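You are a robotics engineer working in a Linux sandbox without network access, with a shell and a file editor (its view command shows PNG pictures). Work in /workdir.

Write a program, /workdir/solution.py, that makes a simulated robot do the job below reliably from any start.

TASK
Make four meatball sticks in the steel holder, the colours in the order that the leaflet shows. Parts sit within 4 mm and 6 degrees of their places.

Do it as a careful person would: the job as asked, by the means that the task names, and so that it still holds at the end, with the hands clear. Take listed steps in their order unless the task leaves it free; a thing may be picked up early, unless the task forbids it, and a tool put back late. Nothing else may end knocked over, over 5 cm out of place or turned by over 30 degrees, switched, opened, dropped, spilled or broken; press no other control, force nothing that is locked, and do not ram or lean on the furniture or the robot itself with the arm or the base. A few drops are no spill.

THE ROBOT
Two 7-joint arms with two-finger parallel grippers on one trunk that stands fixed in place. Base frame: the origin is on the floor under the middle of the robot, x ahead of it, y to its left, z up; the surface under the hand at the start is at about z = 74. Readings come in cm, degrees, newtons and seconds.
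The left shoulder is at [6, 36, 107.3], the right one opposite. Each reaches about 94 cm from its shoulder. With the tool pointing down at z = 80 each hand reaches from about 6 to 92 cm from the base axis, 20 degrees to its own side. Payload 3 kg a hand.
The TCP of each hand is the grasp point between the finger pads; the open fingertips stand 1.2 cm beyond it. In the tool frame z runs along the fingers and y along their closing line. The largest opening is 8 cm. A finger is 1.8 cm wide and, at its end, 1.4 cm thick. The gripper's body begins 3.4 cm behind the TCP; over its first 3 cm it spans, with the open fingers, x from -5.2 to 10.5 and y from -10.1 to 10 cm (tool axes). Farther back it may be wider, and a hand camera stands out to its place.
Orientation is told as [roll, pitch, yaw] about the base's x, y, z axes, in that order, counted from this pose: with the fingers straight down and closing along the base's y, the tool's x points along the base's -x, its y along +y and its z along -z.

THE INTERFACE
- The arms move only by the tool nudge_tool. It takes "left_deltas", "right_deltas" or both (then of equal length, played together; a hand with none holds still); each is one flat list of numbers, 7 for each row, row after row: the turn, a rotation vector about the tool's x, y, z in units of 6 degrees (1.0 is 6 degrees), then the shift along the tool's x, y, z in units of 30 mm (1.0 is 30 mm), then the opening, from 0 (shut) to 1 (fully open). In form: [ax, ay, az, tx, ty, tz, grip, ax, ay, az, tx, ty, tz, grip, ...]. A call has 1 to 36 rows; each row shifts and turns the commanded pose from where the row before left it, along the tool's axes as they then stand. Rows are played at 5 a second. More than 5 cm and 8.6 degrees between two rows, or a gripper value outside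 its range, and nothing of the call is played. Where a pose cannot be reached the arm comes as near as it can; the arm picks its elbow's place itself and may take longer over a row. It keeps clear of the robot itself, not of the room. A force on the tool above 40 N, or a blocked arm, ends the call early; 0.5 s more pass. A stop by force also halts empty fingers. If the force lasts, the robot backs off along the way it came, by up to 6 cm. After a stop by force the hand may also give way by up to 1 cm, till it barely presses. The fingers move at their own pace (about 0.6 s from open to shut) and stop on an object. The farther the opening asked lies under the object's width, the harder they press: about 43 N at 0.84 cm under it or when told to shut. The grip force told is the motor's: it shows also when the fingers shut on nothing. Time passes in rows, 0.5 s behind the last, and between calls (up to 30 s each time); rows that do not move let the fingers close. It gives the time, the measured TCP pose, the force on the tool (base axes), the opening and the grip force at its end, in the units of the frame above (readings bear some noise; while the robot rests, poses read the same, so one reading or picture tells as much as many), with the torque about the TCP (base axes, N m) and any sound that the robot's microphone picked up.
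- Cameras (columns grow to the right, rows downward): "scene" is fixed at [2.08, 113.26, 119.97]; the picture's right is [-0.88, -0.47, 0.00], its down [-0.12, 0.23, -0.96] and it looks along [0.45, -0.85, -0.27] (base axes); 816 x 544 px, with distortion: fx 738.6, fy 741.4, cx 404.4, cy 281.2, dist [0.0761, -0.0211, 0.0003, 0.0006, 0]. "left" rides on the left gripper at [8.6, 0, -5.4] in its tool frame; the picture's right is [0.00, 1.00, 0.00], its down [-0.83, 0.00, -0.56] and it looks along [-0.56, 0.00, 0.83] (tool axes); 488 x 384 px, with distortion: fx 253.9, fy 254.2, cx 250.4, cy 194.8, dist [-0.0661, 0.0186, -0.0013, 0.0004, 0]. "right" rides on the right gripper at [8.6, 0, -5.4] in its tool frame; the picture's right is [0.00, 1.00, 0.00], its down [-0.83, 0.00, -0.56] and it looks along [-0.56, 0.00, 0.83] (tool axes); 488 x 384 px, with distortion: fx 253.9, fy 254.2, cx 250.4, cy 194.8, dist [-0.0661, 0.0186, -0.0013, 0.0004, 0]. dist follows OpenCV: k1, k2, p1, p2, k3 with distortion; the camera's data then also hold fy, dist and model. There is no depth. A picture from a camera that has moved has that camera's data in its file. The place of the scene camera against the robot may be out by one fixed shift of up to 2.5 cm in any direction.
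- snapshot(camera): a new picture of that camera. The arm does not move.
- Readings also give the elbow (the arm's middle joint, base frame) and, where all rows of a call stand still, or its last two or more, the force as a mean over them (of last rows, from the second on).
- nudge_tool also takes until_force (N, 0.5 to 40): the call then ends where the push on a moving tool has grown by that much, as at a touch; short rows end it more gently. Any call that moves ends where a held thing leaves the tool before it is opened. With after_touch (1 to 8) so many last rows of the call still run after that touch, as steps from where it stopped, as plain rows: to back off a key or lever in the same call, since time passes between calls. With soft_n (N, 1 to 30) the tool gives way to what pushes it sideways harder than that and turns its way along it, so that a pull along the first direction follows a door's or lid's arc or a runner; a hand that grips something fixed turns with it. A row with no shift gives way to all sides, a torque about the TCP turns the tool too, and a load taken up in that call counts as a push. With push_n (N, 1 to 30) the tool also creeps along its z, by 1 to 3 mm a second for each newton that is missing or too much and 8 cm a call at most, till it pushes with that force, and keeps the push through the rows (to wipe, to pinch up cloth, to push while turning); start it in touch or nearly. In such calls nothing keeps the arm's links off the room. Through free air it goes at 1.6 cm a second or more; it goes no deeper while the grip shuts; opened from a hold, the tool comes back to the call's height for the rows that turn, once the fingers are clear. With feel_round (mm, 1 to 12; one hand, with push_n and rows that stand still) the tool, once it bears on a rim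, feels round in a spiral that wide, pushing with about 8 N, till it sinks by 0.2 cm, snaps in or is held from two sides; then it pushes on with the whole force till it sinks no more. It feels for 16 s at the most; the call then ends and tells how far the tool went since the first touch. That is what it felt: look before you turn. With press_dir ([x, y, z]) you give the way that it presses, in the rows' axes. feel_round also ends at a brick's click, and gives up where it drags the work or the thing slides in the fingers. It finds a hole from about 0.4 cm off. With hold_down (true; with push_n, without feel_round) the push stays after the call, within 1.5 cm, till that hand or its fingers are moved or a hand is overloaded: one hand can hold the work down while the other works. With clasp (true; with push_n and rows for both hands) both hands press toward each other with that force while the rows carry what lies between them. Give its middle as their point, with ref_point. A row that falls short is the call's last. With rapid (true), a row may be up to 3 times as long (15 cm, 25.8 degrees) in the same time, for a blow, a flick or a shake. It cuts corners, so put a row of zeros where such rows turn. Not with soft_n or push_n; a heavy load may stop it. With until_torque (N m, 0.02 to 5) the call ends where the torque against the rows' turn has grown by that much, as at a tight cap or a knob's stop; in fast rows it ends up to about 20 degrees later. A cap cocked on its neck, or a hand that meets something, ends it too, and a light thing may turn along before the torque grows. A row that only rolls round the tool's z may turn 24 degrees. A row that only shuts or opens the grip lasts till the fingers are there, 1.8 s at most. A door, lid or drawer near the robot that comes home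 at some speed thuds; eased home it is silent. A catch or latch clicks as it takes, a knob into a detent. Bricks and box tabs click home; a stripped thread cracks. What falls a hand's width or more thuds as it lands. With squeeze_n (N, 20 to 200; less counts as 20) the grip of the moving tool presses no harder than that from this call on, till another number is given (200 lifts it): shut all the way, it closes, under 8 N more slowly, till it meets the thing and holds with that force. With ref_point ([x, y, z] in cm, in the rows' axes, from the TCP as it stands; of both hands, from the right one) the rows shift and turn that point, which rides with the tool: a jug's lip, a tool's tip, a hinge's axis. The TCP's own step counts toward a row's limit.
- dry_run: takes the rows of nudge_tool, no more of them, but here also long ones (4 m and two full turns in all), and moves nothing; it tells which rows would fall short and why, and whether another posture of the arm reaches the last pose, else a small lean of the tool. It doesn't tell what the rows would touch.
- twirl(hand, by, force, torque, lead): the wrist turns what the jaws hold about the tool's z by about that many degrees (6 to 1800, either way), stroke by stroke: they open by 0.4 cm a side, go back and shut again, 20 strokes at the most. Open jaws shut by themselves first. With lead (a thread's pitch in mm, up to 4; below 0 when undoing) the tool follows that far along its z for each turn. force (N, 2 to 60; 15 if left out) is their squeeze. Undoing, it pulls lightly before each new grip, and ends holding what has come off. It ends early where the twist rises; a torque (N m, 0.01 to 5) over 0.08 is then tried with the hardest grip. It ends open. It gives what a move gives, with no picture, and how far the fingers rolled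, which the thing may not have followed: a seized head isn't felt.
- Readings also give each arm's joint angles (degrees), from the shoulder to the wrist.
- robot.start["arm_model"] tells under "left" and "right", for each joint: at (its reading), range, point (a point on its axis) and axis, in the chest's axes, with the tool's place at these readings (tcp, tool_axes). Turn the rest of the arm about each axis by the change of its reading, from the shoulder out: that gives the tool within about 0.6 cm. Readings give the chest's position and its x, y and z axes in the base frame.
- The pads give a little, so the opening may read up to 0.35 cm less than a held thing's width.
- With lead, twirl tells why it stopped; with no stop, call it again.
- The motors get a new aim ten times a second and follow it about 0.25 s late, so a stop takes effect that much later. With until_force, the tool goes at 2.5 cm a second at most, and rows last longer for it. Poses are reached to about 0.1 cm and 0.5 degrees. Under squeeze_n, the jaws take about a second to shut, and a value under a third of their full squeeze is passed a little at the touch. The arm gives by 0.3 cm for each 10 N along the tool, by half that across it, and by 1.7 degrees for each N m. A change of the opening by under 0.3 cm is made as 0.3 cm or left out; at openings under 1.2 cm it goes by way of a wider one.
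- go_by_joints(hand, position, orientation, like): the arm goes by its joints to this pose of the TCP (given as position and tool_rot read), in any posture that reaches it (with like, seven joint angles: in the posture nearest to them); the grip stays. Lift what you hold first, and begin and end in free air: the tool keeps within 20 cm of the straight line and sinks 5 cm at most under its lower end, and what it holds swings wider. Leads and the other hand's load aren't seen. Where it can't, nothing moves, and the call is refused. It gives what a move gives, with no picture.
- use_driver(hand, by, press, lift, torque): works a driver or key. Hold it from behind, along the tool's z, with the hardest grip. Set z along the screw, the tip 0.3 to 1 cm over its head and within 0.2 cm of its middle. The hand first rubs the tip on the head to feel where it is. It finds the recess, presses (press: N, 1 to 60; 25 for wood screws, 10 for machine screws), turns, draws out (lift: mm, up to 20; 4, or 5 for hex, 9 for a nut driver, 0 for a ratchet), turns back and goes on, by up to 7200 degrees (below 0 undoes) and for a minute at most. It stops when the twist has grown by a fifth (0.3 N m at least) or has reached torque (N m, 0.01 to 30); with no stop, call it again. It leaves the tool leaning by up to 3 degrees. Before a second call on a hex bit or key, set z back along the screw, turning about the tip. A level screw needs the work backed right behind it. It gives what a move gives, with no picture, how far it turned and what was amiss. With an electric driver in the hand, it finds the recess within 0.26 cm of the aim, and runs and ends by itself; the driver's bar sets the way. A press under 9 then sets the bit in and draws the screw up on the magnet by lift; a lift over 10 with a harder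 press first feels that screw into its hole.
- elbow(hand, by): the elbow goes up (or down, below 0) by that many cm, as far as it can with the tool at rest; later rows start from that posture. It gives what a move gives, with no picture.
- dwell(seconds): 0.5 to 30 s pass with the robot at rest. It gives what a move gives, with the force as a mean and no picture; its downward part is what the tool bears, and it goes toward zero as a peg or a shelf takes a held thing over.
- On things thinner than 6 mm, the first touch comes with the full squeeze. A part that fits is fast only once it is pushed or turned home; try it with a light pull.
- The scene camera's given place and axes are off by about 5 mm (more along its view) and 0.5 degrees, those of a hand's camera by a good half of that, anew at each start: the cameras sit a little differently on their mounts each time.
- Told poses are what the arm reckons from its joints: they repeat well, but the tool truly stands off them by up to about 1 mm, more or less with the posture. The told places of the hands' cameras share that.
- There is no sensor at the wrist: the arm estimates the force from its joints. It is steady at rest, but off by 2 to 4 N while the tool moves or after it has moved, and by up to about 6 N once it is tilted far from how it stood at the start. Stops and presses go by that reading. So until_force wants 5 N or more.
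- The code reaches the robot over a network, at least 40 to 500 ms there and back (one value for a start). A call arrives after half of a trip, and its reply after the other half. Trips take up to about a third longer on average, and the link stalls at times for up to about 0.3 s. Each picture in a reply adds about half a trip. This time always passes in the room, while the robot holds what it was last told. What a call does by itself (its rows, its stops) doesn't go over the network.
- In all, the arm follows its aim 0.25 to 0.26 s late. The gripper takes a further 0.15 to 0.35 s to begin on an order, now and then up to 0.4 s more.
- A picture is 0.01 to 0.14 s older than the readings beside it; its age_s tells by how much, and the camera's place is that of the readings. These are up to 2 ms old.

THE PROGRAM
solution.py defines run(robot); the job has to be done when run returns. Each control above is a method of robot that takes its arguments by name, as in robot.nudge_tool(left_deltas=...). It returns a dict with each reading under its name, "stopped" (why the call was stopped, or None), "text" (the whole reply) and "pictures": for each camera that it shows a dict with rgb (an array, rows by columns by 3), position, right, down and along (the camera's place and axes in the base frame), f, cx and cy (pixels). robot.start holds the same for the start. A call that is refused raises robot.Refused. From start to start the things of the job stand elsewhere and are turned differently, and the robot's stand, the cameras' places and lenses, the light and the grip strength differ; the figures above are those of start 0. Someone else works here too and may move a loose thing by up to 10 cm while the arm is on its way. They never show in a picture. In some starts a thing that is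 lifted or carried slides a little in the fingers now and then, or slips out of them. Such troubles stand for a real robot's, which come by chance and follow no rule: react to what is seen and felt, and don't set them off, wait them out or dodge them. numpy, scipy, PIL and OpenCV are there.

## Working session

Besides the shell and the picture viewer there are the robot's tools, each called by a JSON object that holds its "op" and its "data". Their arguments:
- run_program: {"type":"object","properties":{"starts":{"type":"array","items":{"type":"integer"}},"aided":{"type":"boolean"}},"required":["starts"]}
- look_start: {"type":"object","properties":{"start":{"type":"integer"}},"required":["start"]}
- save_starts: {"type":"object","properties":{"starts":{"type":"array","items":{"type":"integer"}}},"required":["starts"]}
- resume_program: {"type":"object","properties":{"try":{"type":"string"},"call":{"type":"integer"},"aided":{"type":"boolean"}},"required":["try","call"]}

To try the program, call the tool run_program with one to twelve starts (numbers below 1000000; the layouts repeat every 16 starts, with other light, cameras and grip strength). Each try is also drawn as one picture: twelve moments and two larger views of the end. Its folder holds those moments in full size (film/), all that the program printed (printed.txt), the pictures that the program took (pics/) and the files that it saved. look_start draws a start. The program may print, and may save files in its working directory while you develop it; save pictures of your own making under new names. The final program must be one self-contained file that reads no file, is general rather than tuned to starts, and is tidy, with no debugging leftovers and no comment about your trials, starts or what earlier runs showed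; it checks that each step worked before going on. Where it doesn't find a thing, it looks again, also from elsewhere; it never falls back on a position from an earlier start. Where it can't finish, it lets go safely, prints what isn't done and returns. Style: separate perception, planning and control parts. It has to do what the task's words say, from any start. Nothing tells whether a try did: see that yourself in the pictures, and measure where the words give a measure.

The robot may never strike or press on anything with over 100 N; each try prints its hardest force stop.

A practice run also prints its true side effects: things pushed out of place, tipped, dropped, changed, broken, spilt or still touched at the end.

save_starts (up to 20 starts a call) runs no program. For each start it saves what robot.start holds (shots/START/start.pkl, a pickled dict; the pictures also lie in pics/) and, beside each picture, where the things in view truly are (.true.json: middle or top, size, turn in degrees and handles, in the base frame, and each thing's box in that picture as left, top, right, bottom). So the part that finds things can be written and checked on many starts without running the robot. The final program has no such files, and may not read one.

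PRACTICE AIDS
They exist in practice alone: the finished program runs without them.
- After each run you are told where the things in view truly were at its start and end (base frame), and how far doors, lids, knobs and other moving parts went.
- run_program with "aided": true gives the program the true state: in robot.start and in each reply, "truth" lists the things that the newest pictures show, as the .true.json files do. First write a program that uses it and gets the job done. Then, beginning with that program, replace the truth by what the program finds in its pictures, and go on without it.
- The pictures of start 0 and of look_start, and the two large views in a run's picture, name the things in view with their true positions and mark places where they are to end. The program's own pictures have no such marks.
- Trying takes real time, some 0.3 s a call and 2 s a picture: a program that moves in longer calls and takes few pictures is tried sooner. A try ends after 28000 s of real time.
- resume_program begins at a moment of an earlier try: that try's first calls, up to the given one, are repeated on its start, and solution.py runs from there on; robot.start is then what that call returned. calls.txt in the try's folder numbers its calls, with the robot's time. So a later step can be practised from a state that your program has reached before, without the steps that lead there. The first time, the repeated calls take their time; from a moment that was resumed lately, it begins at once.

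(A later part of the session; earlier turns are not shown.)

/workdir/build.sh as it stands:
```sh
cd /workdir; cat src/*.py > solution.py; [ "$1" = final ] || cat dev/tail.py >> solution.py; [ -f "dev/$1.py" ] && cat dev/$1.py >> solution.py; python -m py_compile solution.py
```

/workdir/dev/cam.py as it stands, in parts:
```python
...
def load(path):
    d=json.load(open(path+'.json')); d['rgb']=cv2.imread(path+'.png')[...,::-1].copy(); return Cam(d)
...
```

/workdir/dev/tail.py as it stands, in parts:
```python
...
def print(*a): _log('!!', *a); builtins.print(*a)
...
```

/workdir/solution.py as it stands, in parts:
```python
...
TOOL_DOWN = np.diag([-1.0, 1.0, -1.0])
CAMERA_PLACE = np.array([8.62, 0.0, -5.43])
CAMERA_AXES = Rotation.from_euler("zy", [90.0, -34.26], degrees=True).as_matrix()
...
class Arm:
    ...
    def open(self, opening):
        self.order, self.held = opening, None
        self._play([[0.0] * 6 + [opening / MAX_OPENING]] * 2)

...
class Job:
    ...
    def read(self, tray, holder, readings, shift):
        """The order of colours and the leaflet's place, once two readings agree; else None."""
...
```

View /workdir/runs/024_start70004/film.png

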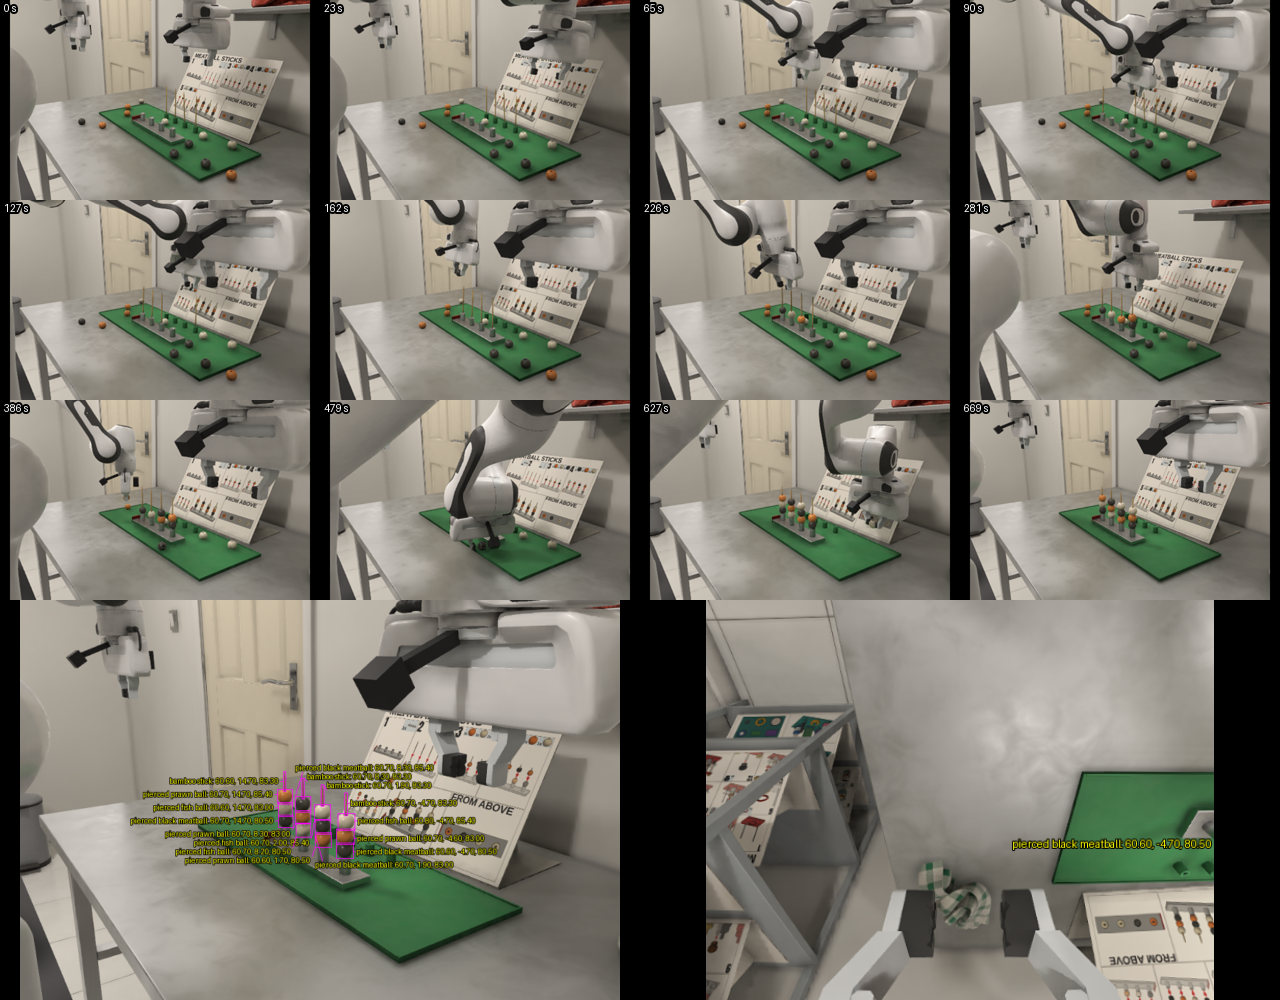

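```bash
cd /workdir && cat dev/tail.py; python - <<'EOF'
import json,glob,numpy as np
exec(open('solution.py').read())
calls={int(l.split()[0]):l.split()[1] for l in open('runs/024_start70004/calls.txt')}
for f in sorted(glob.glob('runs/024_start70004/pics/*.json')):
    n=int(f.split('/')[-1][:3])
    if n<270 or 'scene' in f: continue
    d=json.load(open(f))
    ax=np.array([d['right'],d['down'],d['along']]).T@CAMERA_AXES.T
    tcp=np.array(d['position'])-ax@CAMERA_PLACE
    e=Rotation.from_matrix(ax@TOOL_DOWN).as_euler('xyz',degrees=True)
    print(f.split('/')[-1][:-5],calls[n],tcp.round(1),e.round())
EOF
```

```text
# ---- DEV ----
import builtins, pickle, time as _time, traceback
np.set_printoptions(suppress=True, precision=2, linewidth=220)
Slip = Setback
_OUT = open('out.txt', 'w'); _S = dict(t=0, n=0, truth=None, d=0, pic=0)
def _log(*a): builtins.print(*a, file=_OUT, flush=True)
def print(*a): _log('!!', *a); builtins.print(*a)
def _short(x):
    if isinstance(x, View): return 'V%d' % getattr(x, 'n', -1)
    if isinstance(x, (list, tuple)): return '(' + ', '.join(_short(i) for i in x) + ')'
    if isinstance(x, Plan): return 'Plan(%.0f %s %s pick %s place %s)' % (x.cost, _short(x.part), x.side, x.pick, None if x.place is None else x.place[4:])
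    if isinstance(x, Ball): return '%s@%s%s' % (x.colour[:5], x.centre, '' if x.axis is None else x.axis)
    if isinstance(x, Stick): return 'S%s>%s' % (x.foot, x.tip)
    if isinstance(x, (Job, Arm, Scene)): return ''
    if isinstance(x, float): return '%.2f' % x
    return str(x)
def _trace(owner, name, args=True):
    f = globals()[name] if owner is None else getattr(owner, name)
    def g(*a, **k):
        if owner is Job: _log('  ' * _S['d'] + '>', name, _short(a[1:]) if args else '', 't=%.0f' % _S['t'])
        _S['d'] += 1
        try: r = f(*a, **k)
        finally: _S['d'] -= 1
        if r is not None or owner is None: _log('  ' * _S['d'] + '=', name, _short(a) if args and owner is None else '', '->', _short(r))
        return r
    globals().__setitem__(name, g) if owner is None else setattr(owner, name, g)
for _n in 'seat_stick push_free add_ball examine stand_up set_ball_down thread_ball insert_stick stack_reaches search grasp let_go straighten inspect review take_standing take_fallen examine_fallen check_seat lay_stick_down'.split():
    if hasattr(Job, _n): _trace(Job, _n)
for _n in 'plan_standing_stick plan_push plan_hole_look plan_ball plan_turn plan_set_down calibrate_mount fit_plate fit_holder locate_leaflet standing_sticks fallen_sticks plan_fallen_stick plan_lay_down plan_fallen_looks'.split():
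    if _n in globals(): _trace(None, _n, False)
for _n in 'held_stick measure_fallen held_ball ball_shown_at hole_axis'.split(): _trace(None, _n)
_trace(Job, 'measure_stick', False); _trace(Job, 'take_ball', False)
_look = Arm.look
def _look2(s):
    v = _look(s); v.n = _S['n']; _VIEWS[v.n] = (s.side, v.opening, s.mount_error, _S['truth'])
    near = [(t['name'].split()[1], t['centre'], t['tilt']) for t in _S['truth'] or [] if np.linalg.norm((t['centre'] - v.tcp)[:2]) < 5]
    _log('  ' * _S['d'] + '  look V%d' % v.n, v.tcp, near); return v
Arm.look = _look2; _VIEWS = {}
class _Robot:
    def __init__(s, r): s.r = r; s.start = r.start; s.Refused = r.Refused
    def __getattr__(s, name):
        def call(**k):
            r = getattr(s.r, name)(**k); _S['n'] += 1; _S['t'] = r.get('time', _S['t']); _S['truth'] = r.get('truth', _S['truth'])
            heard = [l for l in r['text'].split('\n') if 'heard' in l or 'short' in l]
            if name == 'nudge_tool':
                sd = 'left' if 'left_deltas' in k else 'right'
                _log('  ' * _S['d'] + '  #%d' % _S['n'], sd[0], len(k[sd + '_deltas']) // 7, 'F' if 'until_force' in k else '', r[sd + '_position'], r[sd + '_tool_rot'], 'w', r[sd + '_width'], r[sd + '_wrist_force'], (r['stopped'] or '')[:110], *heard)
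            elif name == 'dry_run' and 'fall short' in r['text']: _log('  ' * _S['d'] + '  #%d DRY' % _S['n'], r['text'][:600].replace('\n', ' | '))
            elif heard: _log('  ' * _S['d'] + '  #%d' % _S['n'], name, *heard)
            return r
        return call
_run = run
def run(robot):
    t0 = _time.time()
    try: _run(_Robot(robot))
    except Exception: _log(traceback.format_exc()); raise
    finally:
        _log('FINAL', [(t['name'].split()[1], t['centre'], t['tilt']) for t in _S['truth'] or []])
        pickle.dump(_VIEWS, open('views.pkl', 'wb')); _log('real', _time.time() - t0, 'cpu', _time.process_time())
277_right 311.1 [53.8 -4.5 94.1] [  0. -10.  -0.]
280_right 312.6 [ 53.7 -14.4  83.8] [-0.  0.  0.]
291_right 325.5 [53.7  2.  94.1] [ -0. -10.  -0.]
294_right 326.9 [49.6  6.9 95.1] [ -0. -10.  -0.]
297_right 328.2 [51.9 -3.1 97. ] [  0. -10.   0.]
300_right 330.8 [ 44.7 -23.9 105.1] [ 0. 25.  0.]
303_right 334.4 [ 61.8 -26.9 100.9] [-0. 11.  0.]
306_right 341.9 [ 65.2 -33.9  97.2] [  0. -10.  -0.]
309_right 347.9 [ 48.9  -3.9 103. ] [-0. 20. -0.]
312_right 353.8 [60.8 -6.3 97.1] [0. 5. 0.]
316_right 360.2 [60.6  2.8 97. ] [-0.  5.  0.]
321_left 365.9 [53.6  1.7 93.9] [  0. -10.   0.]
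324_left 370.7 [49.7  6.8 95. ] [ -0. -10.   0.]
327_left 373.3 [51.6 -3.3 97. ] [  0. -10.  -0.]
330_left 375.4 [53.6  1.8 94. ] [ -0. -10.  -0.]
333_left 379.7 [60.7  5.1 95.2] [-0.  0.  0.]
336_left 386.4 [60.7 -1.6 95.3] [ 0. -0.  0.]
339_left 389.7 [ 61.8 -12.1  83.7] [  0.  -0. -45.]
348_left 399.6 [ 61.8 -12.2  83.6] [   0.    0. -120.]
351_left 407.8 [ 59.  -18.8  83.7] [-0.  0.  0.]
358_left 423.5 [60.7 -1.4 95.3] [ 0. -0. -0.]
360_left 424.7 [60.5  4.9 95.3] [-0.  0.  0.]
368_left 433.6 [53.6  1.8 94.1] [  0. -10.   0.]
371_left 437.9 [60.1 26.5 83.5] [ -0.  -0. -30.]
379_left 449.1 [60.7 11.4 95.3] [ 0. -0. -0.]
381_left 453.9 [60.6  5.  95.3] [ 0. -0.  0.]
388_left 461.0 [53.6  8.2 94.1] [  0. -10.  -0.]
392_left 466.2 [67.4  8.8 83.7] [   0.  -10. -180.]
399_left 479.2 [59.8 11.6 95.2] [  0. -10.  -1.]
401_left 482.1 [59.7 18.1 95.2] [  0. -10.   0.]
409_left 494.6 [53.6 14.8 94.1] [  0. -10.   0.]
412_left 499.7 [64.7 34.8 83.5] [ -0.  -0. -90.]
419_left 506.5 [60.7 17.9 95.2] [ 0.  0. -0.]
421_left 510.1 [60.6 11.5 95.3] [-0. -0.  0.]
429_left 516.8 [53.6 14.8 94.1] [ -0. -10.   0.]
432_left 521.5 [53.6 -8.6 83.5] [ 0.  0. -0.]
437_right 529.5 [53.8 -9.  83.6] [  0. -30. 105.]
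440_right 531.1 [53.5 -8.3 83.7] [ -0. -10.  75.]
454_right 543.0 [39.9  0.1 82.8] [ 0.  0. -0.]
462_right 554.7 [60.7  5.3 95.4] [ 0. -0.  0.]
472_right 559.2 [53.8  8.5 93.9] [ -0. -10.   0.]
481_right 569.8 [50.  13.4 95.1] [ -0. -10.  -0.]
484_right 573.2 [51.7  3.4 97.1] [  0. -10.  -0.]
488_right 577.1 [ 46.9 -13.9 107.2] [ 0. 25.  0.]
491_right 583.3 [ 63.7 -16.9 103. ] [-0. 10. -0.]
494_right 585.8 [ 67.3 -23.9  99. ] [  0. -10.   0.]
497_right 590.1 [ 50.8   5.9 105.2] [-0. 20. -0.]
500_right 594.2 [62.8  3.7 99.1] [ 0.  5. -0.]
503_right 600.8 [63.  12.6 99. ] [-0.  5. -0.]
508_left 605.2 [53.6  8.3 94. ] [ -0. -10.   0.]
511_left 610.8 [49.7 13.4 95. ] [ -0. -10.   0.]
514_left 613.4 [51.7  3.1 97. ] [  0. -10.  -0.]
517_left 615.4 [53.7  8.3 94. ] [  0. -10.  -0.]
520_left 619.6 [60.6  5.1 95.3] [-0.  0. -0.]
523_left 627.0 [60.7 11.5 95.3] [ 0. -0.  0.]
526_left 629.5 [39.6  0.  82.8] [ 0. -0.  0.]
533_left 638.4 [60.6  5.1 95.3] [ 0. -0.  0.]
535_left 639.6 [60.7 11.5 95.3] [-0.  0. -0.]
542_left 643.4 [53.6  8.3 93.9] [ -0. -10.  -0.]
548_right 651.8 [69.8 -9.7 83.6] [-0.  0.  0.]
555_right 657.7 [60.7 -1.3 95.3] [-0. -0.  0.]
557_right 657.9 [60.7  5.2 95.5] [ 0. -0.  0.]
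564_right 663.4 [53.7  2.1 94. ] [  0. -10.   0.]
567_right 664.8 [ 72.6 -20.3  83.7] [-0.  0. -0.]Traceback (most recent call last):
  File "<stdin>", line 11, in <module>
KeyError: 575
```

```bash
cd /workdir && sed -n 425,475p runs/024_start70004/calls.txt | tr '\n' ';'; echo; grep -c snapshot runs/024_start70004/calls.txt; ls runs/024_start70004/pics/*.png | wc -l; python - <<'EOF'
import glob
sn=[int(l.split()[0]) for l in open('/workdir/runs/024_start70004/calls.txt') if 'snapshot' in l]
pn=sorted(int(f.split('/')[-1][:3]) for f in glob.glob('/workdir/runs/024_start70004/pics/*.png') if '000_' not in f)
print([(a,b) for a,b in zip(sn,pn) if 425<b<485])
EOF
```

```text
425 514.5 s dry_run;426 516.5 s nudge_tool;427 516.5 s snapshot;428 516.7 s dry_run;429 516.8 s dry_run;430 516.8 s dry_run;431 516.9 s dry_run;432 521.5 s nudge_tool;433 524.7 s go_by_joints;434 524.8 s dry_run;435 529.3 s nudge_tool;436 529.4 s snapshot;437 529.5 s dry_run;438 530.9 s nudge_tool;439 531.0 s snapshot;440 531.1 s dry_run;441 533.0 s nudge_tool;442 533.1 s snapshot;443 533.2 s dry_run;444 535.0 s nudge_tool;445 535.0 s snapshot;446 535.2 s dry_run;447 537.1 s nudge_tool;448 537.1 s snapshot;449 537.3 s dry_run;450 541.0 s nudge_tool;451 541.0 s snapshot;452 541.3 s dry_run;453 542.9 s nudge_tool;454 543.0 s snapshot;455 543.1 s dry_run;456 544.4 s nudge_tool;457 544.5 s snapshot;458 546.5 s dry_run;459 551.2 s nudge_tool;460 551.3 s dry_run;461 554.7 s nudge_tool;462 554.7 s snapshot;463 554.9 s dry_run;464 556.0 s nudge_tool;465 556.1 s snapshot;466 556.3 s dry_run;467 557.7 s nudge_tool;468 557.7 s snapshot;469 557.8 s dry_run;470 559.0 s nudge_tool;471 559.1 s snapshot;472 559.2 s dry_run;473 560.4 s nudge_tool;474 560.4 s snapshot;475 561.6 s nudge_tool;
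135
138
[(386, 429), (389, 432), (394, 437), (397, 440), (410, 454), (417, 462), (427, 472), (436, 481), (439, 484)]
```

```bash
cd /workdir && sed -n 408,428p runs/024_start70004/calls.txt | tr '\n' ';'; cat > solution.py <<'EOF'
def run(robot):
    print(robot.start["text"])
EOF
```

```text
408 492.3 s dry_run;409 494.6 s nudge_tool;410 494.7 s snapshot;411 495.9 s nudge_tool;412 499.7 s nudge_tool;413 501.4 s nudge_tool;414 502.6 s nudge_tool;415 502.7 s dry_run;416 505.2 s nudge_tool;417 505.3 s snapshot;418 506.1 s nudge_tool;419 506.5 s dry_run;420 509.0 s nudge_tool;421 510.1 s nudge_tool;422 511.9 s nudge_tool;423 513.3 s nudge_tool;424 514.4 s nudge_tool;425 514.5 s dry_run;426 516.5 s nudge_tool;427 516.5 s snapshot;428 516.7 s dry_run;
```

{"op": "resume_program", "data": {"try": "024_start70004", "call": 418}}

```text
start 70004: the program ran to its end; ended at 506 s after 0 calls; force stops 0; side effects: stick black is still touched; picture: runs/025_start70004/film.png
truly, at the start (base frame, cm): bamboo stick middle [71.9, 14.3, 81.9], turned -90.0 degrees; bamboo stick middle [71.9, 8.3, 81.9], turned -90.0 degrees; bamboo stick middle [71.5, 2.3, 81.9], turned -90.0 degrees; bamboo stick middle [71.4, -4.3, 81.9], turned -90.0 degrees; pierced black meatball middle [57.2, -24.4, 76.1], turned 8.0 degrees; pierced fish ball middle [70.0, -9.9, 76.1], turned 25.0 degrees; pierced prawn ball middle [59.9, 26.4, 76.1], turned -7.0 degrees; pierced black meatball middle [41.3, 30.0, 75.2], turned -169.0 degrees; pierced fish ball middle [76.2, 41.7, 75.2], turned -14.0 degrees; pierced prawn ball middle [64.7, 34.8, 76.1], turned -166.0 degrees; pierced black meatball middle [53.7, -14.8, 76.1], turned -161.0 degrees; pierced prawn ball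 middle [59.6, -31.4, 75.2], turned -77.0 degrees; pierced prawn ball middle [46.4, 21.4, 75.2], turned -117.0 degrees; pierced black meatball middle [61.7, -12.1, 76.1], turned -4.0 degrees; pierced fish ball middle [67.2, 8.7, 76.1], turned -24.0 degrees; pierced fish ball middle [72.5, -20.3, 76.1], turned -61.0 degrees
truly, at the end (base frame, cm): bamboo stick middle [60.6, 14.7, 83.3], turned -86.0 degrees; bamboo stick middle [60.7, 8.3, 83.3], turned -89.0 degrees; bamboo stick middle [60.7, 1.8, 83.3], turned -112.0 degrees; bamboo stick middle [60.7, -4.7, 83.3], turned -88.0 degrees; pierced black meatball middle [60.6, -4.7, 80.5], turned -82.0 degrees; pierced fish ball middle [70.0, -9.9, 76.1], turned 25.0 degrees; pierced prawn ball middle [60.7, 8.3, 83.0], turned 22.0 degrees; pierced black meatball middle [60.7, 14.7, 80.5], turned -168.0 degrees; pierced fish ball middle [60.7, 8.3, 80.5], turned -73.0 degrees; pierced prawn ball middle [60.7, 14.7, 85.4], turned -64.0 degrees; pierced black meatball middle [60.6, 5.5, 94.7], turned 68.0 degrees; pierced prawn ball middle [60.6, -4.6, 83.0], turned 16.0 degrees; pierced prawn ball middle [60.6, 1.7, 80.5], turned -112.0 degrees; pierced black meatball middle [60.7, 1.9, 83.0], turned -1.0 degrees; pierced fish ball middle [60.6, 14.7, 83.0], turned 157.0 degrees; pierced fish ball middle [72.5, -20.3, 76.1], turned -61.0 degrees
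time: 506.1
left_position: [41.8, 45.0, 104.03]
left_tool_rot: [0.0, 0.0, 0.3]
left_wrist_force: [0.9, 0.7, -1.5]
left_ft_torque: [0.15, 0.17, 0.15]
left_width: 4.58
left_grip_force: 0.1
left_joint angles: [-15.0, -29.8, 0.9, 153.0, 0.5, 56.9, -14.2]
left_elbow: [-2.19, 33.59, 138.79]
right_position: [60.67, 5.41, 95.35]
right_tool_rot: [0.0, -0.2, 0.0]
right_wrist_force: [-1.3, -1.0, 0.1]
right_ft_torque: [0.13, -0.43, -0.07]
right_width: 2.45
right_grip_force: 19.3
right_joint angles: [163.7, -76.3, -91.4, 87.9, -76.4, 89.1, 71.2]
right_elbow: [37.79, -36.69, 114.59]
right hand out of reach, approached as far as the arm can: row 1 (row 1: joint 1 at its end (1 is at the shoulder); short by 1.9 cm and 0.0 degrees)
right joints allow a turn about the tool's z of: [40.0, -280.0]
chest position: [0.02, 0.01, 107.32]
chest axes: [[1.0, 0.0, -0.0001], [0.0, 1.0, -0.0001], [0.0001, 0.0001, 1.0]]
```

```bash
cd /workdir && sh build.sh final && cmp solution.py /tmp/solution_final_a.py && cmp solution.py runs/023_start200/solution.py && cmp solution.py runs/024_start960001/solution.py && echo "identical to the file tried in runs 023 and 024"; wc -l solution.py; grep -n -i "truth\|pickle\|DEV\b\|[^._a-z]open(\|debug" solution.py; python -c "import solution; print(solution.run)"; for f in runs/02[34]_start*/printed.txt; do n=$(grep -vc '^Done' $f); [ $n -gt 0 ] && echo "$f: $(grep -v '^Done' $f | tr '\n' '|')"; done
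```

```text
identical to the file tried in runs 023 and 024
2144 solution.py
1546:    def open(self, opening):
<function run at 0x7eff39f70540>
runs/023_start200/printed.txt: a fish ball is not where it was|
runs/023_start201/printed.txt: a part slipped out of the right hand|the fingers did not get hold of a part|
runs/023_start203/printed.txt: a fish ball is not where it was|a fish ball is not where it was|
runs/023_start204/printed.txt: a part slipped out of the left hand|
runs/023_start206/printed.txt: a prawn ball is not where it was|
runs/023_start207/printed.txt: the fingers did not get hold of a part|a black meatball is not where it was|
runs/023_start208/printed.txt: a black meatball is not where it was|
runs/024_start213/printed.txt: a black meatball is not where it was|a black meatball has turned in the fingers|
runs/024_start215/printed.txt: the fingers did not get hold of a part|a black meatball is not where it was|
runs/024_start70004/printed.txt: a part slipped out of the right hand|the fingers did not get hold of a part|a black meatball is not where it was|the right hand did not get through|
runs/024_start81237/printed.txt: a black meatball has turned in the fingers|
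```

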